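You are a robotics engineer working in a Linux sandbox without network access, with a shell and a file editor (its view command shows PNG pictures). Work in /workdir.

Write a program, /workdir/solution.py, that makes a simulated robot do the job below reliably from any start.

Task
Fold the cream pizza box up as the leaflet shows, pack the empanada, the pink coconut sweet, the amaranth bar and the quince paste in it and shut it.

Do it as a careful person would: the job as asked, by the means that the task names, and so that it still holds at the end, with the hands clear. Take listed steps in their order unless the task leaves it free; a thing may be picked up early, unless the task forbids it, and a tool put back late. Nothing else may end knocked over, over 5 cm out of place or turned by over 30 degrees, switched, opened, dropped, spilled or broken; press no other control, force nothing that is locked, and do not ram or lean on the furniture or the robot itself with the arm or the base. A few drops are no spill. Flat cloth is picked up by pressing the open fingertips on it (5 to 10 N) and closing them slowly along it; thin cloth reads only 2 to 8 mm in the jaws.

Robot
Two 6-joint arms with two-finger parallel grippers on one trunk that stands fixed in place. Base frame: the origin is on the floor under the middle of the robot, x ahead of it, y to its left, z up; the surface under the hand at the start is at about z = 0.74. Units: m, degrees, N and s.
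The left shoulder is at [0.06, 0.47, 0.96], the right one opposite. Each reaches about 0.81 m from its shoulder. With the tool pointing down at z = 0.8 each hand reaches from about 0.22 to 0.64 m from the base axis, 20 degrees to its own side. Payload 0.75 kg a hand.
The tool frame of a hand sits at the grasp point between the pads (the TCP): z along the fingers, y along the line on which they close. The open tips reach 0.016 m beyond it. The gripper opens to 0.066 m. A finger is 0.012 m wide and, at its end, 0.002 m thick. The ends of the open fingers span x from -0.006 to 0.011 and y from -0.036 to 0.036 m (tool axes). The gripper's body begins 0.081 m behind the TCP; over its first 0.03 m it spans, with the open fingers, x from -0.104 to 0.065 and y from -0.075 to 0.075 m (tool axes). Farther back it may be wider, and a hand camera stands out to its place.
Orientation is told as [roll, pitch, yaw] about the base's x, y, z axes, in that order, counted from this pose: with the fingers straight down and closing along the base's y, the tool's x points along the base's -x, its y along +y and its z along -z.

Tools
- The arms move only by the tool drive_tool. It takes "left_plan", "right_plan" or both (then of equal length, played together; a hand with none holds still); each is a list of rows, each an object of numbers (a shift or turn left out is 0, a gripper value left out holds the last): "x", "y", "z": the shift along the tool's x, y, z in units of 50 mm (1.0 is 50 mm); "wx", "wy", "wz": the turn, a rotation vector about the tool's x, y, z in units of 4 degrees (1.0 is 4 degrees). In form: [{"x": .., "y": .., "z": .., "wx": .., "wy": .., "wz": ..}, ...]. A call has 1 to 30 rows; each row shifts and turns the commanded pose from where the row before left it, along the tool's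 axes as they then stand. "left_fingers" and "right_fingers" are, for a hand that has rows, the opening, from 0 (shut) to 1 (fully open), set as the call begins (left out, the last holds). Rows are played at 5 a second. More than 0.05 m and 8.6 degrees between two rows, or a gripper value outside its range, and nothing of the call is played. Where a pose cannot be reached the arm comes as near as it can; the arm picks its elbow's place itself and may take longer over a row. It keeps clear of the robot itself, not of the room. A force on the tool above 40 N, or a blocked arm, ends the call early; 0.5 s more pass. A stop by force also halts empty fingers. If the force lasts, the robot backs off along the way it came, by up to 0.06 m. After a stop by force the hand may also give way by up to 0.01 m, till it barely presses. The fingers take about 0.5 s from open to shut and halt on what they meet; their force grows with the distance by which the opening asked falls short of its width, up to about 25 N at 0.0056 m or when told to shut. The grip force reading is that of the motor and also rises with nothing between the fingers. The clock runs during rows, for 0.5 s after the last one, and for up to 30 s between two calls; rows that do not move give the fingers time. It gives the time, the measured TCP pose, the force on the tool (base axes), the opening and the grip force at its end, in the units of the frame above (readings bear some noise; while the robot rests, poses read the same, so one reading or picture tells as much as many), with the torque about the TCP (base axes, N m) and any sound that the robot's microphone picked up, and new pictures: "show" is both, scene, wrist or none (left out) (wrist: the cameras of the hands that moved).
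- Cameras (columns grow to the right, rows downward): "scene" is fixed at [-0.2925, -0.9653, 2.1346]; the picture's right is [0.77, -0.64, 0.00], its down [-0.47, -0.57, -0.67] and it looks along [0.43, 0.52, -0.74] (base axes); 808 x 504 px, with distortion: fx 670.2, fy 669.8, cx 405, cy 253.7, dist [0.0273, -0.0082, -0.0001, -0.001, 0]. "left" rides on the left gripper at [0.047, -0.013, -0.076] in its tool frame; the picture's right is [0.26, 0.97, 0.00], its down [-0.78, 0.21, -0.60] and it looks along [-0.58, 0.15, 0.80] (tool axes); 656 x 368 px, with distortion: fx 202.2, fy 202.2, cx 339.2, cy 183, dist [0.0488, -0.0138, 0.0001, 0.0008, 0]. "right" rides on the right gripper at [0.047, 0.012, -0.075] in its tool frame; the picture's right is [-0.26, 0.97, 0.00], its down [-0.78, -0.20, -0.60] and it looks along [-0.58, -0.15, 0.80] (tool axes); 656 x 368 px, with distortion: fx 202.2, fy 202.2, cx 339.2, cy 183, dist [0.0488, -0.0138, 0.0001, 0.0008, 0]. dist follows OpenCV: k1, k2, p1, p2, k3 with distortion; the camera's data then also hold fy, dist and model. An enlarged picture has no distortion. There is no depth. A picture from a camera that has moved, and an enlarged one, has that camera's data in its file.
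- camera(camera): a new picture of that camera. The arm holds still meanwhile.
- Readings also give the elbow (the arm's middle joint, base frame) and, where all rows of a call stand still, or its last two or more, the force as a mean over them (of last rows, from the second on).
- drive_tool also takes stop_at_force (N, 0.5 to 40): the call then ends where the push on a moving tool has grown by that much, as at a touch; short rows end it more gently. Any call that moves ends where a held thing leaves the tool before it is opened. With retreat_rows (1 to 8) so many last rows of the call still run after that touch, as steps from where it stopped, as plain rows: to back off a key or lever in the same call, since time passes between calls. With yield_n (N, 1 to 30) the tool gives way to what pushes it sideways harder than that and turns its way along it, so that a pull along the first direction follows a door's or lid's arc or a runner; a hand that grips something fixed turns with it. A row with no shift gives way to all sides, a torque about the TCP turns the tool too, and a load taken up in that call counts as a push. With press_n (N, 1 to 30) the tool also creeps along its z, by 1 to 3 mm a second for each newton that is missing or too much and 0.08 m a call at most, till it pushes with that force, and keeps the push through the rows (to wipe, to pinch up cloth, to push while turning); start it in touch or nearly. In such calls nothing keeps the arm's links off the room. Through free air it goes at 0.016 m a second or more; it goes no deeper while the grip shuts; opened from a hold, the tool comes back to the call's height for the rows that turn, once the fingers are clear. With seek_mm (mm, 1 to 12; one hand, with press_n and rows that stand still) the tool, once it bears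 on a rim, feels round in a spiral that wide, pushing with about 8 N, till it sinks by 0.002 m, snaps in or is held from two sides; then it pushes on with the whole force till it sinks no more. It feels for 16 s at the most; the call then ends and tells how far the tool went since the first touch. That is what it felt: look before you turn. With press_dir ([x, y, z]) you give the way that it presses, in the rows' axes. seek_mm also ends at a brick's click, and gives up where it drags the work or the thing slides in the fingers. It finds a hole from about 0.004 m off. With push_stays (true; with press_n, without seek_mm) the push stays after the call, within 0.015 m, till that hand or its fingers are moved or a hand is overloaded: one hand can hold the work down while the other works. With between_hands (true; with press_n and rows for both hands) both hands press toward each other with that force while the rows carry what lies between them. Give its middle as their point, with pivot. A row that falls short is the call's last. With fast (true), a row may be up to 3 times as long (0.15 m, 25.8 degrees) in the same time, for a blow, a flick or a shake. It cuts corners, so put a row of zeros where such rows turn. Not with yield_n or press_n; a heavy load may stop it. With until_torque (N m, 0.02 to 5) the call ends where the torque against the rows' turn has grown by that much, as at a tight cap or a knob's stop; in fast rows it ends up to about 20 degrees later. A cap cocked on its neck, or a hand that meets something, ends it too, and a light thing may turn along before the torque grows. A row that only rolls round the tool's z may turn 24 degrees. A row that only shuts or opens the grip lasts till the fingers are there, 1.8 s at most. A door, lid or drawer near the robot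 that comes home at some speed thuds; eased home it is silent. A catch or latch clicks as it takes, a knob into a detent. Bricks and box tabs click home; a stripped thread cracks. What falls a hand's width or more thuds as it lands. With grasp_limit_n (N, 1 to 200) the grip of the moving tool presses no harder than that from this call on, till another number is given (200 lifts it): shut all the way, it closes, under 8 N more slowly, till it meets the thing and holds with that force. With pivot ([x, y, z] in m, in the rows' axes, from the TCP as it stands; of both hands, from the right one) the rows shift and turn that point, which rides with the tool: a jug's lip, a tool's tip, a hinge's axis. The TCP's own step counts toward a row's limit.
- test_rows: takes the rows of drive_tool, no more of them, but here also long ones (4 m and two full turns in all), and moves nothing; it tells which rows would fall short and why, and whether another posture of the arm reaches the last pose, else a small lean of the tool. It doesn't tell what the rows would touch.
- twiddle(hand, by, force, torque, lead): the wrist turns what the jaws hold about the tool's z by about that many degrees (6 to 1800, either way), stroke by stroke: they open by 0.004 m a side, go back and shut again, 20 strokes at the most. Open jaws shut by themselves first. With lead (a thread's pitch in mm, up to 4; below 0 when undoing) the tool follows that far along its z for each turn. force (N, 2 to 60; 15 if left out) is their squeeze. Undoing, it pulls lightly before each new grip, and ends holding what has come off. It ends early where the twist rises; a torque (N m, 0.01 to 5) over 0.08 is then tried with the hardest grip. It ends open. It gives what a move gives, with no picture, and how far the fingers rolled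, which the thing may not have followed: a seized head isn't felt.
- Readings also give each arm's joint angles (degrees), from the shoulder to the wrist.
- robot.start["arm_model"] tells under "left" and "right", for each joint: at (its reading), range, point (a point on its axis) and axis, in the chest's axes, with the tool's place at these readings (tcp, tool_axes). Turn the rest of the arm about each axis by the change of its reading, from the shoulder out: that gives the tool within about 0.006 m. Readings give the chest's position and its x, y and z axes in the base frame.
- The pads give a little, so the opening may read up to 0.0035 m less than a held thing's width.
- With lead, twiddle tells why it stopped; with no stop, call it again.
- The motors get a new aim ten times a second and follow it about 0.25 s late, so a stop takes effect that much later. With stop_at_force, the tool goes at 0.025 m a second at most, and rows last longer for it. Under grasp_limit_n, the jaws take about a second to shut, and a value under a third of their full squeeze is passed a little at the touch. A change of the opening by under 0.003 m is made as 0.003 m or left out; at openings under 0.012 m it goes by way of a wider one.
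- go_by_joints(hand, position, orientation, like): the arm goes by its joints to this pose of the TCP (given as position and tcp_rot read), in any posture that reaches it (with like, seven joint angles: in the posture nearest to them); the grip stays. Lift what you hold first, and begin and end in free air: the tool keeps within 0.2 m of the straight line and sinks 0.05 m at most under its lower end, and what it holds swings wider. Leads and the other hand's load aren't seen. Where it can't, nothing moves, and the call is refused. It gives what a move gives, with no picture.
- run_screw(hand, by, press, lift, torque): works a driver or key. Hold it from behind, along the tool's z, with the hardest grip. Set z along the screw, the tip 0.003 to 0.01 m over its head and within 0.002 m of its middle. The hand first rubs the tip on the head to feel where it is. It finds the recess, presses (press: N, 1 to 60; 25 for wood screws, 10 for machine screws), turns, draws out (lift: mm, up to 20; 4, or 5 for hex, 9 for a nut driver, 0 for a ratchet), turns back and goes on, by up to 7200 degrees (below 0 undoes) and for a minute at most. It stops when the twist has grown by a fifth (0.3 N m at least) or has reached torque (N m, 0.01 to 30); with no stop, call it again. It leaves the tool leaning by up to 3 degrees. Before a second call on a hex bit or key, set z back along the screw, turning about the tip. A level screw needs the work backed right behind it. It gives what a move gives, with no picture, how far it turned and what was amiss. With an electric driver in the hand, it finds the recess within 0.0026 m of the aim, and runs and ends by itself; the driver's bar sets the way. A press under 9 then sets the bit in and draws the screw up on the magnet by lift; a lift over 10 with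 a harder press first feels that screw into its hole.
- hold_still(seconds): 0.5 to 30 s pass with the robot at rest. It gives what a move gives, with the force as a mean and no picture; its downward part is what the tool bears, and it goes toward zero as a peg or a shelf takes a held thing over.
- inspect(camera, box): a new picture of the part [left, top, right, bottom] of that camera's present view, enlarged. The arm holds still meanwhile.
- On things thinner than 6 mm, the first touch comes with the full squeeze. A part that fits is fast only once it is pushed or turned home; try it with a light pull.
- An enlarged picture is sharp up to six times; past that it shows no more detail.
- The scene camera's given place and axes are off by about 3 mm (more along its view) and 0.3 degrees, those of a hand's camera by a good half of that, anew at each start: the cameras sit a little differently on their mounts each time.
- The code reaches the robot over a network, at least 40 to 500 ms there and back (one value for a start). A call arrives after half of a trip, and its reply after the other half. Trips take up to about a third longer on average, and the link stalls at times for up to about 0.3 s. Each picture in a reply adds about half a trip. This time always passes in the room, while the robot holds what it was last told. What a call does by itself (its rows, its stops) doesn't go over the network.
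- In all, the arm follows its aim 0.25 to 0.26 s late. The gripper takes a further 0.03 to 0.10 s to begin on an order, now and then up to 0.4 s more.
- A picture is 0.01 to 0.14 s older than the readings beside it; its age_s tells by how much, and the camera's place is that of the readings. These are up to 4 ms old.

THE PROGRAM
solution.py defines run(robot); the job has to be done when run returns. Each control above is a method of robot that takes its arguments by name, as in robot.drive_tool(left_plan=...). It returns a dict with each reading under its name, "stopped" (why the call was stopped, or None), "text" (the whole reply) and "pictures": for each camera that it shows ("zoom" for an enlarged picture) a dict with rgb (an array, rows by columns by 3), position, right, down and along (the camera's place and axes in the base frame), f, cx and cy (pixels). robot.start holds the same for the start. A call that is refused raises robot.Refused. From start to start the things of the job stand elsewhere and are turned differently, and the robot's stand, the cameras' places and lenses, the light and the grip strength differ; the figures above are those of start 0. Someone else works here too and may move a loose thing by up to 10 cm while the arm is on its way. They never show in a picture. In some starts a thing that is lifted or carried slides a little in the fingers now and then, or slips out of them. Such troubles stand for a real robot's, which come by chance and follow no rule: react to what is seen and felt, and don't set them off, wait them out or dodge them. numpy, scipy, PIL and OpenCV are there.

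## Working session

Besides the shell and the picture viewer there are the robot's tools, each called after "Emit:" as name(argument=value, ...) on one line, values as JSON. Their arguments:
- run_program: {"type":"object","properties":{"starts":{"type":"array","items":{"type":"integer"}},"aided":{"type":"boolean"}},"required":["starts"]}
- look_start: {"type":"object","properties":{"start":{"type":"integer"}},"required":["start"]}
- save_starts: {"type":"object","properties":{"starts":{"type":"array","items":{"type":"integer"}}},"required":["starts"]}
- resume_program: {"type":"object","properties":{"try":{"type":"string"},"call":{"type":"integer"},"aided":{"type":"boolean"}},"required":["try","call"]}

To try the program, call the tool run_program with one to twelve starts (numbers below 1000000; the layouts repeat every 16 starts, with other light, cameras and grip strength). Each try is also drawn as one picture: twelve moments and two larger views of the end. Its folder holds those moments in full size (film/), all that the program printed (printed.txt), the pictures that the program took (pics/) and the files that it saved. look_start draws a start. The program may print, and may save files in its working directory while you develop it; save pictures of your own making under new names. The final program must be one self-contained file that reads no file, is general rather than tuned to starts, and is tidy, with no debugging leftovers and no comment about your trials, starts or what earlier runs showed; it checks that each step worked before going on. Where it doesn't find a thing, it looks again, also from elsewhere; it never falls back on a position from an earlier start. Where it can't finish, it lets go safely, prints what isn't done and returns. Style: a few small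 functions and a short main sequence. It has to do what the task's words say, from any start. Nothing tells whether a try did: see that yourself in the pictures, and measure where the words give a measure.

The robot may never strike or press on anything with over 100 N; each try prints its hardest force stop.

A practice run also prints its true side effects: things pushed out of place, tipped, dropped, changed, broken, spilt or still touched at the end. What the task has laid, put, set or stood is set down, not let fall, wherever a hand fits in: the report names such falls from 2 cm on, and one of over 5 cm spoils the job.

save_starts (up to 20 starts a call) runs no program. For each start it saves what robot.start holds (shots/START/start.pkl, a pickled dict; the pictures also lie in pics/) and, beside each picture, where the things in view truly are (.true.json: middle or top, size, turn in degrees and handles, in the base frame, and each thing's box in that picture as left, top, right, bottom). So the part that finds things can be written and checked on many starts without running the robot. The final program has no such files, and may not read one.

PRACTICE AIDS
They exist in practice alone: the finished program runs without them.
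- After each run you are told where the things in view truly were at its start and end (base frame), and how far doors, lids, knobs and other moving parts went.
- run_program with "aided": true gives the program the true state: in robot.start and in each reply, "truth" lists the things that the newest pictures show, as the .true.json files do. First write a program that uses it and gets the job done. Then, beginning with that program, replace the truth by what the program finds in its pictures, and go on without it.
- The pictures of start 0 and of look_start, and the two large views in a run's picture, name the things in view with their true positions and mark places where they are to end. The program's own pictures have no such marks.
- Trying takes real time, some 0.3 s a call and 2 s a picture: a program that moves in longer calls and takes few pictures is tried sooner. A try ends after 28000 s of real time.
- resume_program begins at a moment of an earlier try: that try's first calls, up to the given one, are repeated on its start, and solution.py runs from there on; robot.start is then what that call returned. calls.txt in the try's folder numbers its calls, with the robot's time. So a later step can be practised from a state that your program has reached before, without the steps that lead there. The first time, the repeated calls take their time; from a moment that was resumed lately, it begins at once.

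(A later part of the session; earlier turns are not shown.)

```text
truly, at the start (base frame, m): cream pizza box middle [0.399, 0.026, 0.741], turned -8.0 degrees; empanada middle [0.413, -0.248, 0.759], turned 102.0 degrees; cream pizza box inside top [0.399, 0.028, 0.743], turned -8.0 degrees; pink coconut sweet middle [0.496, -0.224, 0.759], turned 12.0 degrees; amaranth bar middle [0.517, -0.325, 0.758], turned 98.0 degrees; quince paste middle [0.436, -0.348, 0.758], turned 106.0 degrees; cream pizza box left side middle [0.294, 0.042, 0.741], turned to 0.0 degrees (shut 90.0, open 0.0); cream pizza box left front ear middle [0.278, -0.07, 0.741], turned to -0.0 degrees (shut 90.0, open 0.0); cream pizza box front wall middle [0.383, -0.084, 0.741], turned to -0.0 degrees (shut 90.0, open 0.0); cream pizza box wall top middle [0.379, -0.112, 0.741], turned to -0.0 degrees (shut 90.0, open 0.0); cream pizza box left back ear middle [0.31, 0.151, 0.741], turned to 0.0 degrees (shut 90.0, open 0.0); sweets board middle [0.466, -0.286, 0.744], turned 12.0 degrees; cream pizza box inner wall middle [0.375, -0.139, 0.741], turned to 0.0 degrees (shut 90.0, open 0.0); cream pizza box back wall middle [0.415, 0.136, 0.741], turned to -0.0 degrees (shut 90.0, open 0.0); cream pizza box right side middle [0.504, 0.011, 0.741], turned to 0.0 degrees (shut 90.0, open 0.0); cream pizza box right front ear middle [0.487, -0.101, 0.741], turned to -0.0 degrees (shut 90.0, open 0.0)
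truly, at the end (base frame, m): cream pizza box inside top [0.399, -0.052, 0.743], turned 1.0 degrees; cream pizza box wall top middle [0.401, -0.137, 0.791], turned to 86.0 degrees (shut 90.0, open 0.0); cream pizza box front wall middle [0.401, -0.14, 0.766], turned to 89.4 degrees (shut 90.0, open 0.0); cream pizza box lid flap middle [0.4, -0.129, 0.769], turned to 86.9 degrees (shut 90.0, open 0.0); sweets board middle [0.466, -0.286, 0.744], turned 11.0 degrees; cream pizza box left lid wing middle [0.323, -0.051, 0.771], turned to 93.1 degrees (shut 90.0, open 0.0); cream pizza box lid middle [0.399, -0.046, 0.79], turned to 92.8 degrees (shut 90.0, open 0.0); cream pizza box left side middle [0.317, -0.055, 0.766], turned to 89.2 degrees (shut 90.0, open 0.0); cream pizza box right lid wing middle [0.474, -0.048, 0.771], turned to 97.1 degrees (shut 90.0, open 0.0); cream pizza box right side middle [0.481, -0.052, 0.766], turned to 89.2 degrees (shut 90.0, open 0.0); cream pizza box back wall middle [0.397, 0.034, 0.766], turned to 87.5 degrees (shut 90.0, open 0.0)
truly, parts that move: cream pizza box left side turns from 90 (shut) to 0 (open) degrees: 0 at the start, 0 to 140.3 on the way, 89.2 at the end; cream pizza box left front ear turns from 90 (shut) to 0 (open) degrees: -0 at the start, -22.8 to 135.2 on the way, 89.6 at the end; cream pizza box front wall turns from 90 (shut) to 0 (open) degrees: -0 at the start, -0.1 to 92.6 on the way, 89.4 at the end; cream pizza box wall top turns from 90 (shut) to 0 (open) degrees: -0 at the start, -0.2 to 87.7 on the way, 86 at the end; cream pizza box left back ear turns from 90 (shut) to 0 (open) degrees: 0 at the start, -12 to 152.7 on the way, 89.5 at the end; cream pizza box inner wall turns from 90 (shut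) to 0 (open) degrees: 0 at the start, 0 to 149.1 on the way, 93.2 at the end; cream pizza box back wall turns from 90 (shut) to 0 (open) degrees: -0 at the start, -0.1 to 90.5 on the way, 87.5 at the end; cream pizza box right side turns from 90 (shut) to 0 (open) degrees: 0 at the start, 0 to 138.2 on the way, 89.2 at the end
fold_front_ears: the right hand was stopped
The box is folded, packed and shut.

start 234: the program ran to its end; ended at 1535 s after 818 calls; force stops 0; side effects: none; picture: runs/088_start234/film.png
truly, at the start (base frame, m): cream pizza box middle [0.517, 0.189, 0.741], turned -29.0 degrees; empanada middle [0.442, -0.297, 0.759], turned 152.0 degrees; cream pizza box inside top [0.518, 0.19, 0.743], turned -29.0 degrees; pink coconut sweet middle [0.477, -0.217, 0.759], turned 62.0 degrees; amaranth bar middle [0.568, -0.266, 0.758], turned 148.0 degrees; quince paste middle [0.534, -0.343, 0.758], turned 156.0 degrees; cream pizza box left front ear middle [0.37, 0.141, 0.741], turned to -0.0 degrees (shut 90.0, open 0.0); cream pizza box inner wall middle [0.437, 0.043, 0.741], turned to 0.0 degrees (shut 90.0, open 0.0); cream pizza box wall top middle [0.45, 0.067, 0.741], turned to -0.0 degrees (shut 90.0, open 0.0); cream pizza box front wall middle [0.464, 0.091, 0.741], turned to -0.0 degrees (shut 90.0, open 0.0); sweets board middle [0.505, -0.28, 0.744], turned 62.0 degrees; cream pizza box left side middle [0.424, 0.24, 0.741], turned to 0.0 degrees (shut 90.0, open 0.0); cream pizza box right front ear middle [0.556, 0.039, 0.741], turned to -0.0 degrees (shut 90.0, open 0.0); cream pizza box right side middle [0.61, 0.138, 0.741], turned to 0.0 degrees (shut 90.0, open 0.0); cream pizza box left back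 ear middle [0.477, 0.337, 0.741], turned to 0.0 degrees (shut 90.0, open 0.0); cream pizza box back wall middle [0.571, 0.287, 0.741], turned to -0.0 degrees (shut 90.0, open 0.0)
truly, at the end (base frame, m): cream pizza box inside top [0.391, -0.053, 0.743], turned -1.0 degrees; cream pizza box wall top middle [0.39, -0.138, 0.791], turned to 88.3 degrees (shut 90.0, open 0.0); cream pizza box front wall middle [0.39, -0.142, 0.766], turned to 89.4 degrees (shut 90.0, open 0.0); cream pizza box lid flap middle [0.39, -0.13, 0.771], turned to 87.3 degrees (shut 90.0, open 0.0); cream pizza box lid middle [0.391, -0.048, 0.791], turned to 92.3 degrees (shut 90.0, open 0.0); cream pizza box left lid wing middle [0.315, -0.05, 0.772], turned to 92.6 degrees (shut 90.0, open 0.0); cream pizza box left side middle [0.309, -0.053, 0.766], turned to 89.8 degrees (shut 90.0, open 0.0); sweets board middle [0.507, -0.28, 0.744], turned 62.0 degrees; cream pizza box right lid wing middle [0.466, -0.052, 0.772], turned to 96.7 degrees (shut 90.0, open 0.0); cream pizza box right side middle [0.473, -0.056, 0.766], turned to 89.3 degrees (shut 90.0, open 0.0); cream pizza box back wall middle [0.392, 0.033, 0.766], turned to 87.4 degrees (shut 90.0, open 0.0)
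truly, parts that move: cream pizza box left front ear turns from 90 (shut) to 0 (open) degrees: -0 at the start, -27.8 to 134.4 on the way, 89.6 at the end; cream pizza box inner wall turns from 90 (shut) to 0 (open) degrees: 0 at the start, 0 to 146.9 on the way, 90.9 at the end; cream pizza box wall top turns from 90 (shut) to 0 (open) degrees: -0 at the start, -0 to 90 on the way, 88.3 at the end; cream pizza box front wall turns from 90 (shut) to 0 (open) degrees: -0 at the start, -0.1 to 90.6 on the way, 89.4 at the end; cream pizza box left side turns from 90 (shut) to 0 (open) degrees: 0 at the start, 0 to 139.4 on the way, 89.8 at the end; cream pizza box right front ear turns from 90 (shut) to 0 (open) degrees: -0 at the start, -25 to 135.7 on the way, 89.6 at the end; cream pizza box right side turns from 90 (shut) to 0 (open) degrees: 0 at the start, 0 to 143.4 on the way, 89.3 at the end; cream pizza box left back ear turns from 90 (shut) to 0 (open) degrees: 0 at the start, -10.1 to 151.5 on the way, 89.4 at the end
The box is folded, packed and shut.

start 235: the program ran to its end; ended at 1696 s after 974 calls; force stops 0; side effects: none; picture: runs/088_start235/film.png
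truly, at the start (base frame, m): cream pizza box middle [0.382, 0.055, 0.741], turned 52.0 degrees; empanada middle [0.377, -0.336, 0.759], turned 178.0 degrees; cream pizza box inside top [0.381, 0.056, 0.743], turned 52.0 degrees; pink coconut sweet middle [0.374, -0.249, 0.759], turned 88.0 degrees; amaranth bar middle [0.477, -0.253, 0.758], turned 174.0 degrees; quince paste middle [0.48, -0.337, 0.758], turned -178.0 degrees; cream pizza box left side middle [0.316, -0.028, 0.741], turned to 0.0 degrees (shut 90.0, open 0.0); cream pizza box left back ear middle [0.23, 0.041, 0.741], turned to 0.0 degrees (shut 90.0, open 0.0); cream pizza box left front ear middle [0.405, -0.098, 0.741], turned to -0.0 degrees (shut 90.0, open 0.0); cream pizza box back wall middle [0.295, 0.124, 0.741], turned to -0.0 degrees (shut 90.0, open 0.0); cream pizza box front wall middle [0.469, -0.014, 0.741], turned to -0.0 degrees (shut 90.0, open 0.0); cream pizza box left lid wing middle [0.15, 0.117, 0.741], turned to 0.0 degrees (shut 90.0, open 0.0); cream pizza box wall top middle [0.491, -0.031, 0.741], turned to -0.0 degrees (shut 90.0, open 0.0); cream pizza box lid middle [0.212, 0.19, 0.741], turned to -0.0 degrees (shut 90.0, open 0.0); cream pizza box right side middle [0.448, 0.138, 0.741], turned to -0.0 degrees (shut 90.0, open 0.0); cream pizza box inner wall middle [0.513, -0.048, 0.741], turned to -0.0 degrees (shut 90.0, open 0.0)
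truly, at the end (base frame, m): cream pizza box inside top [0.388, -0.062, 0.743], turned 0.0 degrees; cream pizza box wall top middle [0.387, -0.148, 0.791], turned to 87.9 degrees (shut 90.0, open 0.0); cream pizza box front wall middle [0.387, -0.151, 0.766], turned to 89.4 degrees (shut 90.0, open 0.0); cream pizza box lid flap middle [0.387, -0.139, 0.769], turned to 86.8 degrees (shut 90.0, open 0.0); cream pizza box inner wall middle [0.387, -0.144, 0.767], turned to 91.3 degrees (shut 90.0, open 0.0); sweets board middle [0.428, -0.293, 0.744], turned 88.0 degrees; cream pizza box lid middle [0.388, -0.057, 0.79], turned to 92.9 degrees (shut 90.0, open 0.0); cream pizza box left lid wing middle [0.311, -0.06, 0.771], turned to 90.7 degrees (shut 90.0, open 0.0); cream pizza box left side middle [0.306, -0.064, 0.766], turned to 89.3 degrees (shut 90.0, open 0.0); cream pizza box right lid wing middle [0.464, -0.06, 0.771], turned to 92.8 degrees (shut 90.0, open 0.0); cream pizza box right side middle [0.469, -0.064, 0.766], turned to 89.3 degrees (shut 90.0, open 0.0); cream pizza box back wall middle [0.388, 0.024, 0.766], turned to 87.5 degrees (shut 90.0, open 0.0)
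truly, parts that move: cream pizza box left side turns from 90 (shut) to 0 (open) degrees: 0 at the start, 0 to 138.6 on the way, 89.3 at the end; cream pizza box left back ear turns from 90 (shut) to 0 (open) degrees: 0 at the start, -8.5 to 153.3 on the way, 89.5 at the end; cream pizza box left front ear turns from 90 (shut) to 0 (open) degrees: -0 at the start, -21.3 to 136.4 on the way, 89.6 at the end; cream pizza box back wall turns from 90 (shut) to 0 (open) degrees: -0 at the start, -0.1 to 90.5 on the way, 87.5 at the end; cream pizza box front wall turns from 90 (shut) to 0 (open) degrees: -0 at the start, -0.1 to 90.6 on the way, 89.4 at the end; cream pizza box left lid wing turns from 90 (shut) to 0 (open) degrees: 0 at the start, 0 to 155.4 on the way, 90.7 at the end; cream pizza box wall top turns from 90 (shut) to 0 (open) degrees: -0 at the start, -0 to 89.7 on the way, 87.9 at the end; cream pizza box lid turns from 90 (shut) to 0 (open) degrees: -0 at the start, -0.6 to 92.9 on the way, 92.9 at the end
The box is folded, packed and shut.

start 236: the program ran to its end; ended at 1718 s after 864 calls; force stops 0; side effects: none; picture: runs/088_start236/film.png
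truly, at the start (base frame, m): cream pizza box middle [0.461, 0.041, 0.741], turned -8.0 degrees; empanada middle [0.463, -0.394, 0.759], turned -104.0 degrees; cream pizza box inside top [0.461, 0.043, 0.743], turned -8.0 degrees; pink coconut sweet middle [0.377, -0.381, 0.759], turned 166.0 degrees; amaranth bar middle [0.401, -0.281, 0.758], turned -108.0 degrees; quince paste middle [0.484, -0.294, 0.758], turned -100.0 degrees; cream pizza box left side middle [0.355, 0.055, 0.741], turned to 0.0 degrees (shut 90.0, open 0.0); cream pizza box left front ear middle [0.341, -0.056, 0.741], turned to -0.0 degrees (shut 90.0, open 0.0); sweets board middle [0.431, -0.337, 0.744], turned 166.0 degrees; cream pizza box left back ear middle [0.37, 0.165, 0.741], turned to 0.0 degrees (shut 90.0, open 0.0); cream pizza box front wall middle [0.446, -0.069, 0.741], turned to -0.0 degrees (shut 90.0, open 0.0); cream pizza box wall top middle [0.442, -0.097, 0.741], turned to -0.0 degrees (shut 90.0, open 0.0); cream pizza box back wall middle [0.475, 0.151, 0.741], turned to -0.0 degrees (shut 90.0, open 0.0); cream pizza box inner wall middle [0.438, -0.124, 0.741], turned to 0.0 degrees (shut 90.0, open 0.0); cream pizza box right side middle [0.566, 0.027, 0.741], turned to 0.0 degrees (shut 90.0, open 0.0); cream pizza box right front ear middle [0.551, -0.084, 0.741], turned to -0.0 degrees (shut 90.0, open 0.0)
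truly, at the end (base frame, m): cream pizza box middle [0.386, -0.061, 0.741], turned -2.0 degrees; cream pizza box inside top [0.386, -0.059, 0.743], turned -2.0 degrees; cream pizza box wall top middle [0.383, -0.144, 0.791], turned to 88.8 degrees (shut 90.0, open 0.0); cream pizza box front wall middle [0.383, -0.148, 0.766], turned to 89.4 degrees (shut 90.0, open 0.0); cream pizza box lid flap middle [0.384, -0.136, 0.77], turned to 86.9 degrees (shut 90.0, open 0.0); cream pizza box inner wall middle [0.383, -0.14, 0.766], turned to 90.3 degrees (shut 90.0, open 0.0); sweets board middle [0.431, -0.337, 0.744], turned 166.0 degrees; cream pizza box lid middle [0.386, -0.054, 0.79], turned to 92.8 degrees (shut 90.0, open 0.0); cream pizza box left lid wing middle [0.31, -0.054, 0.771], turned to 93.1 degrees (shut 90.0, open 0.0); cream pizza box left side middle [0.304, -0.058, 0.766], turned to 89.3 degrees (shut 90.0, open 0.0); cream pizza box right lid wing middle [0.462, -0.06, 0.771], turned to 94.5 degrees (shut 90.0, open 0.0); cream pizza box right side middle [0.468, -0.064, 0.766], turned to 89.2 degrees (shut 90.0, open 0.0); cream pizza box back wall middle [0.389, 0.027, 0.766], turned to 87.5 degrees (shut 90.0, open 0.0)
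truly, parts that move: cream pizza box left side turns from 90 (shut) to 0 (open) degrees: 0 at the start, 0 to 142.1 on the way, 89.3 at the end; cream pizza box left front ear turns from 90 (shut) to 0 (open) degrees: -0 at the start, -21.9 to 136.4 on the way, 89.6 at the end; cream pizza box left back ear turns from 90 (shut) to 0 (open) degrees: 0 at the start, -16.7 to 151.7 on the way, 89.4 at the end; cream pizza box front wall turns from 90 (shut) to 0 (open) degrees: -0 at the start, -0.1 to 90.6 on the way, 89.4 at the end; cream pizza box wall top turns from 90 (shut) to 0 (open) degrees: -0 at the start, -0 to 90.7 on the way, 88.8 at the end; cream pizza box back wall turns from 90 (shut) to 0 (open) degrees: -0 at the start, -0.1 to 90.5 on the way, 87.5 at the end; cream pizza box inner wall turns from 90 (shut) to 0 (open) degrees: 0 at the start, -0.1 to 146.8 on the way, 90.3 at the end; cream pizza box right side turns from 90 (shut) to 0 (open) degrees: 0 at the start, 0 to 139.9 on the way, 89.2 at the end
The box is folded, packed and shut.

start 237: the program ran to its end; ended at 1828 s after 900 calls; force stops 0; side effects: none; picture: runs/088_start237/film.png
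truly, at the start (base frame, m): cream pizza box middle [0.435, 0.091, 0.741], turned 31.0 degrees; empanada middle [0.476, -0.284, 0.759], turned 117.0 degrees; cream pizza box inside top [0.434, 0.093, 0.743], turned 31.0 degrees; pink coconut sweet middle [0.549, -0.238, 0.759], turned 27.0 degrees; amaranth bar middle [0.597, -0.33, 0.758], turned 113.0 degrees; quince paste middle [0.525, -0.374, 0.758], turned 121.0 degrees; cream pizza box left side middle [0.344, 0.037, 0.741], turned to 0.0 degrees (shut 90.0, open 0.0); cream pizza box left back ear middle [0.287, 0.132, 0.741], turned to 0.0 degrees (shut 90.0, open 0.0); cream pizza box back wall middle [0.378, 0.187, 0.741], turned to -0.0 degrees (shut 90.0, open 0.0); cream pizza box left front ear middle [0.402, -0.06, 0.741], turned to -0.0 degrees (shut 90.0, open 0.0); cream pizza box front wall middle [0.492, -0.004, 0.741], turned to -0.0 degrees (shut 90.0, open 0.0); cream pizza box left lid wing middle [0.24, 0.232, 0.741], turned to 0.0 degrees (shut 90.0, open 0.0); cream pizza box wall top middle [0.506, -0.028, 0.741], turned to -0.0 degrees (shut 90.0, open 0.0); cream pizza box right side middle [0.526, 0.146, 0.741], turned to -0.0 degrees (shut 90.0, open 0.0); cream pizza box lid middle [0.324, 0.278, 0.741], turned to -0.0 degrees (shut 90.0, open 0.0); cream pizza box right back ear middle [0.469, 0.241, 0.741], turned to 0.0 degrees (shut 90.0, open 0.0)
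truly, at the end (base frame, m): cream pizza box inside top [0.393, -0.058, 0.743], turned 0.0 degrees; cream pizza box wall top middle [0.394, -0.144, 0.791], turned to 88.7 degrees (shut 90.0, open 0.0); cream pizza box front wall middle [0.394, -0.147, 0.766], turned to 89.4 degrees (shut 90.0, open 0.0); cream pizza box lid flap middle [0.394, -0.135, 0.768], turned to 86.4 degrees (shut 90.0, open 0.0); cream pizza box left lid wing middle [0.317, -0.056, 0.77], turned to 92.0 degrees (shut 90.0, open 0.0); cream pizza box left side middle [0.312, -0.06, 0.766], turned to 89.3 degrees (shut 90.0, open 0.0); cream pizza box lid middle [0.393, -0.053, 0.789], turned to 93.3 degrees (shut 90.0, open 0.0); sweets board middle [0.539, -0.306, 0.744], turned 28.0 degrees; cream pizza box right lid wing middle [0.469, -0.056, 0.77], turned to 94.8 degrees (shut 90.0, open 0.0); cream pizza box right side middle [0.475, -0.06, 0.766], turned to 89.3 degrees (shut 90.0, open 0.0); cream pizza box back wall middle [0.393, 0.028, 0.766], turned to 87.5 degrees (shut 90.0, open 0.0)
truly, parts that move: cream pizza box left side turns from 90 (shut) to 0 (open) degrees: 0 at the start, 0 to 139.6 on the way, 89.3 at the end; cream pizza box left back ear turns from 90 (shut) to 0 (open) degrees: 0 at the start, -10.5 to 152.5 on the way, 89.4 at the end; cream pizza box back wall turns from 90 (shut) to 0 (open) degrees: -0 at the start, -0.1 to 90.5 on the way, 87.5 at the end; cream pizza box left front ear turns from 90 (shut) to 0 (open) degrees: -0 at the start, -26 to 138.7 on the way, 89.6 at the end; cream pizza box front wall turns from 90 (shut) to 0 (open) degrees: -0 at the start, -0.1 to 90.7 on the way, 89.4 at the end; cream pizza box left lid wing turns from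 90 (shut) to 0 (open) degrees: 0 at the start, 0 to 155.5 on the way, 92 at the end; cream pizza box wall top turns from 90 (shut) to 0 (open) degrees: -0 at the start, -1.3 to 90.6 on the way, 88.7 at the end; cream pizza box right side turns from 90 (shut) to 0 (open) degrees: -0 at the start, -0 to 142.1 on the way, 89.3 at the end
The box is folded, packed and shut.

start 238: the program ran to its end; ended at 1448 s after 849 calls; force stops 0; side effects: none; picture: runs/088_start238/film.png
truly, at the start (base frame, m): cream pizza box middle [0.423, 0.105, 0.741], turned -15.0 degrees; empanada middle [0.554, -0.321, 0.759], turned -60.0 degrees; cream pizza box inside top [0.423, 0.107, 0.743], turned -15.0 degrees; pink coconut sweet middle [0.482, -0.37, 0.759], turned -150.0 degrees; amaranth bar middle [0.432, -0.28, 0.758], turned -64.0 degrees; quince paste middle [0.501, -0.233, 0.758], turned -56.0 degrees; cream pizza box left front ear middle [0.291, 0.025, 0.741], turned to -0.0 degrees (shut 90.0, open 0.0); cream pizza box front wall middle [0.394, -0.002, 0.741], turned to -0.0 degrees (shut 90.0, open 0.0); cream pizza box left side middle [0.321, 0.133, 0.741], turned to 0.0 degrees (shut 90.0, open 0.0); cream pizza box wall top middle [0.386, -0.029, 0.741], turned to -0.0 degrees (shut 90.0, open 0.0); cream pizza box inner wall middle [0.379, -0.056, 0.741], turned to 0.0 degrees (shut 90.0, open 0.0); cream pizza box right front ear middle [0.496, -0.031, 0.741], turned to -0.0 degrees (shut 90.0, open 0.0); cream pizza box right side middle [0.525, 0.077, 0.741], turned to 0.0 degrees (shut 90.0, open 0.0); cream pizza box left back ear middle [0.35, 0.24, 0.741], turned to 0.0 degrees (shut 90.0, open 0.0); cream pizza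 box back wall middle [0.452, 0.212, 0.741], turned to -0.0 degrees (shut 90.0, open 0.0); cream pizza box right back ear middle [0.554, 0.184, 0.741], turned to 0.0 degrees (shut 90.0, open 0.0)
truly, at the end (base frame, m): cream pizza box middle [0.39, -0.049, 0.741], turned 1.0 degrees; cream pizza box inside top [0.39, -0.048, 0.743], turned 1.0 degrees; cream pizza box wall top middle [0.391, -0.133, 0.791], turned to 86.6 degrees (shut 90.0, open 0.0); cream pizza box front wall middle [0.391, -0.136, 0.766], turned to 89.4 degrees (shut 90.0, open 0.0); cream pizza box lid flap middle [0.391, -0.125, 0.769], turned to 86.7 degrees (shut 90.0, open 0.0); cream pizza box lid middle [0.39, -0.042, 0.79], turned to 92.9 degrees (shut 90.0, open 0.0); cream pizza box left lid wing middle [0.314, -0.046, 0.771], turned to 92.1 degrees (shut 90.0, open 0.0); cream pizza box left side middle [0.309, -0.05, 0.766], turned to 89.6 degrees (shut 90.0, open 0.0); sweets board middle [0.492, -0.301, 0.744], turned -151.0 degrees; cream pizza box right lid wing middle [0.467, -0.044, 0.771], turned to 91.6 degrees (shut 90.0, open 0.0); cream pizza box right side middle [0.472, -0.048, 0.766], turned to 89.2 degrees (shut 90.0, open 0.0); cream pizza box back wall middle [0.389, 0.038, 0.766], turned to 87.5 degrees (shut 90.0, open 0.0)
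truly, parts that move: cream pizza box left front ear turns from 90 (shut) to 0 (open) degrees: -0 at the start, -15.8 to 134.5 on the way, 89.6 at the end; cream pizza box front wall turns from 90 (shut) to 0 (open) degrees: -0 at the start, -0.1 to 91.6 on the way, 89.4 at the end; cream pizza box left side turns from 90 (shut) to 0 (open) degrees: 0 at the start, 0 to 140.2 on the way, 89.6 at the end; cream pizza box wall top turns from 90 (shut) to 0 (open) degrees: -0 at the start, -0 to 88.3 on the way, 86.6 at the end; cream pizza box inner wall turns from 90 (shut) to 0 (open) degrees: 0 at the start, 0 to 150.3 on the way, 92.6 at the end; cream pizza box right front ear turns from 90 (shut) to 0 (open) degrees: -0 at the start, -15.8 to 137.3 on the way, 89.6 at the end; cream pizza box right side turns from 90 (shut) to 0 (open) degrees: 0 at the start, 0 to 137.3 on the way, 89.2 at the end; cream pizza box left back ear turns from 90 (shut) to 0 (open) degrees: 0 at the start, -11.7 to 150.3 on the way, 89.4 at the end
The box is folded, packed and shut.

start 239: the program ran to its end; ended at 1537 s after 877 calls; force stops 0; side effects: none; picture: runs/088_start239/film.png
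truly, at the start (base frame, m): cream pizza box middle [0.432, 0.029, 0.741], turned 24.0 degrees; empanada middle [0.419, -0.283, 0.759], turned 46.0 degrees; cream pizza box inside top [0.431, 0.03, 0.743], turned 24.0 degrees; pink coconut sweet middle [0.486, -0.339, 0.759], turned -44.0 degrees; amaranth bar middle [0.414, -0.413, 0.758], turned 42.0 degrees; quince paste middle [0.349, -0.359, 0.758], turned 50.0 degrees; cream pizza box left side middle [0.335, -0.015, 0.741], turned to 0.0 degrees (shut 90.0, open 0.0); cream pizza box left back ear middle [0.29, 0.086, 0.741], turned to 0.0 degrees (shut 90.0, open 0.0); cream pizza box left front ear middle [0.382, -0.117, 0.741], turned to -0.0 degrees (shut 90.0, open 0.0); cream pizza box back wall middle [0.386, 0.13, 0.741], turned to -0.0 degrees (shut 90.0, open 0.0); cream pizza box front wall middle [0.478, -0.073, 0.741], turned to -0.0 degrees (shut 90.0, open 0.0); cream pizza box left lid wing middle [0.253, 0.19, 0.741], turned to 0.0 degrees (shut 90.0, open 0.0); cream pizza box wall top middle [0.489, -0.098, 0.741], turned to -0.0 degrees (shut 90.0, open 0.0); cream pizza box inner wall middle [0.501, -0.123, 0.741], turned to 0.0 degrees (shut 90.0, open 0.0); cream pizza box lid middle [0.342, 0.227, 0.741], turned to -0.0 degrees (shut 90.0, open 0.0); sweets board middle [0.418, -0.349, 0.744], turned -44.0 degrees
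truly, at the end (base frame, m): cream pizza box inside top [0.392, -0.053, 0.743], turned 1.0 degrees; cream pizza box wall top middle [0.394, -0.138, 0.791], turned to 83.2 degrees (shut 90.0, open 0.0); cream pizza box front wall middle [0.394, -0.141, 0.766], turned to 89.4 degrees (shut 90.0, open 0.0); cream pizza box lid flap middle [0.394, -0.13, 0.772], turned to 87.5 degrees (shut 90.0, open 0.0); sweets board middle [0.418, -0.349, 0.744], turned -44.0 degrees; cream pizza box lid middle [0.392, -0.047, 0.791], turned to 92.1 degrees (shut 90.0, open 0.0); cream pizza box left lid wing middle [0.315, -0.052, 0.772], turned to 91.9 degrees (shut 90.0, open 0.0); cream pizza box left side middle [0.31, -0.056, 0.766], turned to 89.2 degrees (shut 90.0, open 0.0); cream pizza box right lid wing middle [0.467, -0.049, 0.772], turned to 95.6 degrees (shut 90.0, open 0.0); cream pizza box right side middle [0.474, -0.053, 0.766], turned to 89.2 degrees (shut 90.0, open 0.0); cream pizza box back wall middle [0.39, 0.033, 0.766], turned to 87.4 degrees (shut 90.0, open 0.0)
truly, parts that move: cream pizza box left side turns from 90 (shut) to 0 (open) degrees: 0 at the start, 0 to 139.2 on the way, 89.2 at the end; cream pizza box left back ear turns from 90 (shut) to 0 (open) degrees: 0 at the start, -9.7 to 152 on the way, 89.4 at the end; cream pizza box left front ear turns from 90 (shut) to 0 (open) degrees: -0 at the start, -29 to 136.6 on the way, 89.6 at the end; cream pizza box back wall turns from 90 (shut) to 0 (open) degrees: -0 at the start, -0.1 to 90.5 on the way, 87.4 at the end; cream pizza box front wall turns from 90 (shut) to 0 (open) degrees: -0 at the start, -0.1 to 91.3 on the way, 89.4 at the end; cream pizza box left lid wing turns from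 90 (shut) to 0 (open) degrees: 0 at the start, 0 to 156 on the way, 91.9 at the end; cream pizza box wall top turns from 90 (shut) to 0 (open) degrees: -0 at the start, -0.2 to 84.8 on the way, 83.2 at the end; cream pizza box inner wall turns from 90 (shut) to 0 (open) degrees: 0 at the start, 0 to 144.9 on the way, 95.9 at the end
The box is folded, packed and shut.

start 240: the program ran to its end; ended at 2097 s after 1036 calls; force stops 2, the hardest at 40 N; side effects: none; picture: runs/088_start240/film.png
truly, at the start (base frame, m): cream pizza box middle [0.457, 0.025, 0.741], turned -22.0 degrees; empanada middle [0.49, -0.38, 0.759], turned -95.0 degrees; cream pizza box inside top [0.458, 0.026, 0.743], turned -22.0 degrees; pink coconut sweet middle [0.404, -0.38, 0.759], turned 175.0 degrees; amaranth bar middle [0.413, -0.277, 0.758], turned -99.0 degrees; quince paste middle [0.497, -0.278, 0.758], turned -91.0 degrees; cream pizza box left front ear middle [0.317, -0.039, 0.741], turned to -0.0 degrees (shut 90.0, open 0.0); cream pizza box left side middle [0.359, 0.065, 0.741], turned to 0.0 degrees (shut 90.0, open 0.0); cream pizza box front wall middle [0.415, -0.078, 0.741], turned to -0.0 degrees (shut 90.0, open 0.0); cream pizza box wall top middle [0.404, -0.104, 0.741], turned to -0.0 degrees (shut 90.0, open 0.0); cream pizza box inner wall middle [0.394, -0.129, 0.741], turned to 0.0 degrees (shut 90.0, open 0.0); cream pizza box left back ear middle [0.402, 0.167, 0.741], turned to 0.0 degrees (shut 90.0, open 0.0); cream pizza box right front ear middle [0.513, -0.12, 0.741], turned to -0.0 degrees (shut 90.0, open 0.0); sweets board middle [0.45, -0.329, 0.744], turned 175.0 degrees; cream pizza box back wall middle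 [0.5, 0.128, 0.741], turned to -0.0 degrees (shut 90.0, open 0.0); cream pizza box right side middle [0.556, -0.016, 0.741], turned to 0.0 degrees (shut 90.0, open 0.0)
truly, at the end (base frame, m): cream pizza box middle [0.402, -0.041, 0.741], turned 3.0 degrees; empanada middle [0.447, -0.295, 0.759], turned -97.0 degrees; cream pizza box inside top [0.402, -0.04, 0.743], turned 3.0 degrees; pink coconut sweet middle [0.405, -0.378, 0.759], turned 175.0 degrees; amaranth bar middle [0.413, -0.272, 0.758], turned -98.0 degrees; quince paste middle [0.5, -0.277, 0.758], turned -90.0 degrees; cream pizza box lid flap middle [0.391, 0.177, 0.919], turned to 61.6 degrees (shut 90.0, open 0.0); cream pizza box left lid wing middle [0.318, 0.116, 0.852], turned to 92.3 degrees (shut 90.0, open 0.0); cream pizza box lid middle [0.393, 0.133, 0.838], turned to 7.7 degrees (shut 90.0, open 0.0); cream pizza box wall top middle [0.407, -0.125, 0.791], turned to 85.7 degrees (shut 90.0, open 0.0); cream pizza box right lid wing middle [0.469, 0.124, 0.852], turned to 94.5 degrees (shut 90.0, open 0.0); cream pizza box front wall middle [0.407, -0.128, 0.766], turned to 89.4 degrees (shut 90.0, open 0.0); cream pizza box inner wall middle [0.407, -0.121, 0.767], turned to 93.5 degrees (shut 90.0, open 0.0); sweets board middle [0.452, -0.327, 0.744], turned 175.0 degrees; cream pizza box left side middle [0.321, -0.046, 0.766], turned to 89.2 degrees (shut 90.0, open 0.0); cream pizza box back wall middle [0.397, 0.063, 0.758], turned to 42.8 degrees (shut 90.0, open 0.0)
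truly, parts that move: cream pizza box left front ear turns from 90 (shut) to 0 (open) degrees: -0 at the start, -25.3 to 134.6 on the way, 89.6 at the end; cream pizza box left side turns from 90 (shut) to 0 (open) degrees: 0 at the start, 0 to 141.1 on the way, 89.2 at the end; cream pizza box front wall turns from 90 (shut) to 0 (open) degrees: -0 at the start, -0.1 to 91.1 on the way, 89.4 at the end; cream pizza box wall top turns from 90 (shut) to 0 (open) degrees: -0 at the start, -0.2 to 87.4 on the way, 85.7 at the end; cream pizza box inner wall turns from 90 (shut) to 0 (open) degrees: 0 at the start, -0.1 to 145.3 on the way, 93.5 at the end; cream pizza box left back ear turns from 90 (shut) to 0 (open) degrees: 0 at the start, -13.6 to 152.7 on the way, 90.1 at the end; cream pizza box right front ear turns from 90 (shut) to 0 (open) degrees: -0 at the start, -25.9 to 137.1 on the way, 89.6 at the end; cream pizza box back wall turns from 90 (shut) to 0 (open) degrees: -0 at the start, -0.1 to 90.5 on the way, 42.8 at the end
fold_front_ears: the right hand was stopped
fold_front_ears: the right hand was stopped
pack: the empanada is not in the box
pack: the empanada is not in the box
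pack: the empanada is not in the box
pack: the empanada is not in the box
Not done: packing; shutting the lid

start 241: the program ran to its end; ended at 1723 s after 849 calls; force stops 0; side effects: none; picture: runs/088_start241/film.png
truly, at the start (base frame, m): cream pizza box middle [0.428, 0.063, 0.741], turned 1.0 degrees; empanada middle [0.444, -0.359, 0.759], turned -163.0 degrees; cream pizza box inside top [0.428, 0.065, 0.743], turned 1.0 degrees; pink coconut sweet middle [0.413, -0.279, 0.759], turned 107.0 degrees; amaranth bar middle [0.512, -0.249, 0.758], turned -167.0 degrees; quince paste middle [0.542, -0.328, 0.758], turned -159.0 degrees; sweets board middle [0.478, -0.303, 0.744], turned 107.0 degrees; cream pizza box left side middle [0.322, 0.062, 0.741], turned to 0.0 degrees (shut 90.0, open 0.0); cream pizza box left front ear middle [0.323, -0.05, 0.741], turned to -0.0 degrees (shut 90.0, open 0.0); cream pizza box inner wall middle [0.43, -0.103, 0.741], turned to 0.0 degrees (shut 90.0, open 0.0); cream pizza box left back ear middle [0.321, 0.173, 0.741], turned to 0.0 degrees (shut 90.0, open 0.0); cream pizza box front wall middle [0.429, -0.048, 0.741], turned to -0.0 degrees (shut 90.0, open 0.0); cream pizza box wall top middle [0.429, -0.076, 0.741], turned to -0.0 degrees (shut 90.0, open 0.0); cream pizza box back wall middle [0.427, 0.175, 0.741], turned to -0.0 degrees (shut 90.0, open 0.0); cream pizza box right side middle [0.534, 0.065, 0.741], turned to 0.0 degrees (shut 90.0, open 0.0); cream pizza box right front ear middle [0.535, -0.048, 0.741], turned to -0.0 degrees (shut 90.0, open 0.0)
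truly, at the end (base frame, m): cream pizza box middle [0.39, -0.056, 0.741], turned -2.0 degrees; cream pizza box inside top [0.39, -0.054, 0.743], turned -2.0 degrees; cream pizza box wall top middle [0.387, -0.139, 0.791], turned to 86.8 degrees (shut 90.0, open 0.0); cream pizza box front wall middle [0.387, -0.142, 0.766], turned to 89.4 degrees (shut 90.0, open 0.0); cream pizza box lid flap middle [0.387, -0.131, 0.77], turned to 86.8 degrees (shut 90.0, open 0.0); cream pizza box inner wall middle [0.387, -0.135, 0.767], turned to 92.3 degrees (shut 90.0, open 0.0); sweets board middle [0.478, -0.303, 0.744], turned 106.0 degrees; cream pizza box lid middle [0.39, -0.049, 0.79], turned to 92.9 degrees (shut 90.0, open 0.0); cream pizza box left lid wing middle [0.314, -0.049, 0.771], turned to 92.7 degrees (shut 90.0, open 0.0); cream pizza box left side middle [0.308, -0.053, 0.766], turned to 90.8 degrees (shut 90.0, open 0.0); cream pizza box right lid wing middle [0.465, -0.054, 0.771], turned to 94.9 degrees (shut 90.0, open 0.0); cream pizza box right side middle [0.471, -0.058, 0.766], turned to 89.3 degrees (shut 90.0, open 0.0); cream pizza box back wall middle [0.393, 0.032, 0.766], turned to 87.5 degrees (shut 90.0, open 0.0)
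truly, parts that move: cream pizza box left side turns from 90 (shut) to 0 (open) degrees: 0 at the start, 0 to 141.6 on the way, 90.8 at the end; cream pizza box left front ear turns from 90 (shut) to 0 (open) degrees: -0 at the start, -26.3 to 134.5 on the way, 89.6 at the end; cream pizza box inner wall turns from 90 (shut) to 0 (open) degrees: 0 at the start, 0 to 144.9 on the way, 92.3 at the end; cream pizza box left back ear turns from 90 (shut) to 0 (open) degrees: 0 at the start, -14.7 to 154.3 on the way, 89.5 at the end; cream pizza box front wall turns from 90 (shut) to 0 (open) degrees: -0 at the start, -0.1 to 90.6 on the way, 89.4 at the end; cream pizza box wall top turns from 90 (shut) to 0 (open) degrees: -0 at the start, -0 to 88.7 on the way, 86.8 at the end; cream pizza box back wall turns from 90 (shut) to 0 (open) degrees: -0 at the start, -0.1 to 90.5 on the way, 87.5 at the end; cream pizza box right side turns from 90 (shut) to 0 (open) degrees: 0 at the start, 0 to 143.6 on the way, 89.3 at the end
The box is folded, packed and shut.
```

```bash
cd /workdir; md5sum solution.py tmp/solution_088.py; ls runs/088_start240/pics | tail -90 | tr '\n' ' '; echo; head -3 runs/088_start240/calls.txt | cut -c1-200; grep -n -i -E 'stop|left the' runs/088_start240/calls.txt | cut -c1-200 | head
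```

```text
d4db7f8893ad655260056a1d08a080d2  solution.py
d4db7f8893ad655260056a1d08a080d2  tmp/solution_088.py
809_right.json 809_right.png 811_right.json 811_right.png 812_left.json 812_left.png 819_right.json 819_right.png 820_left.json 820_left.png 822_right.json 822_right.png 824_right.json 824_right.png 837_right.json 837_right.png 838_left.json 838_left.png 845_right.json 845_right.png 847_right.json 847_right.png 854_right.json 854_right.png 856_right.json 856_right.png 863_right.json 863_right.png 865_right.json 865_right.png 873_right.json 873_right.png 875_right.json 875_right.png 882_right.json 882_right.png 884_right.json 884_right.png 896_left.json 896_left.png 897_right.json 897_right.png 901_right.json 901_right.png 902_left.json 902_left.png 904_right.json 904_right.png 906_right.json 906_right.png 914_right.json 914_right.png 916_right.json 916_right.png 923_right.json 923_right.png 925_right.json 925_right.png 933_right.json 933_right.png 935_right.json 935_right.png 942_right.json 942_right.png 944_right.json 944_right.png 951_right.json 951_right.png 953_right.json 953_right.png 967_left.json 967_left.png 968_right.json 968_right.png 972_right.json 972_right.png 973_left.json 973_left.png 975_right.json 975_right.png 977_right.json 977_right.png 985_right.json 985_right.png 987_right.json 987_right.png 995_right.json 995_right.png 997_right.json 997_right.png 
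1 1.0 s go_by_joints
2 5.0 s drive_tool
3 6.1 s go_by_joints
```

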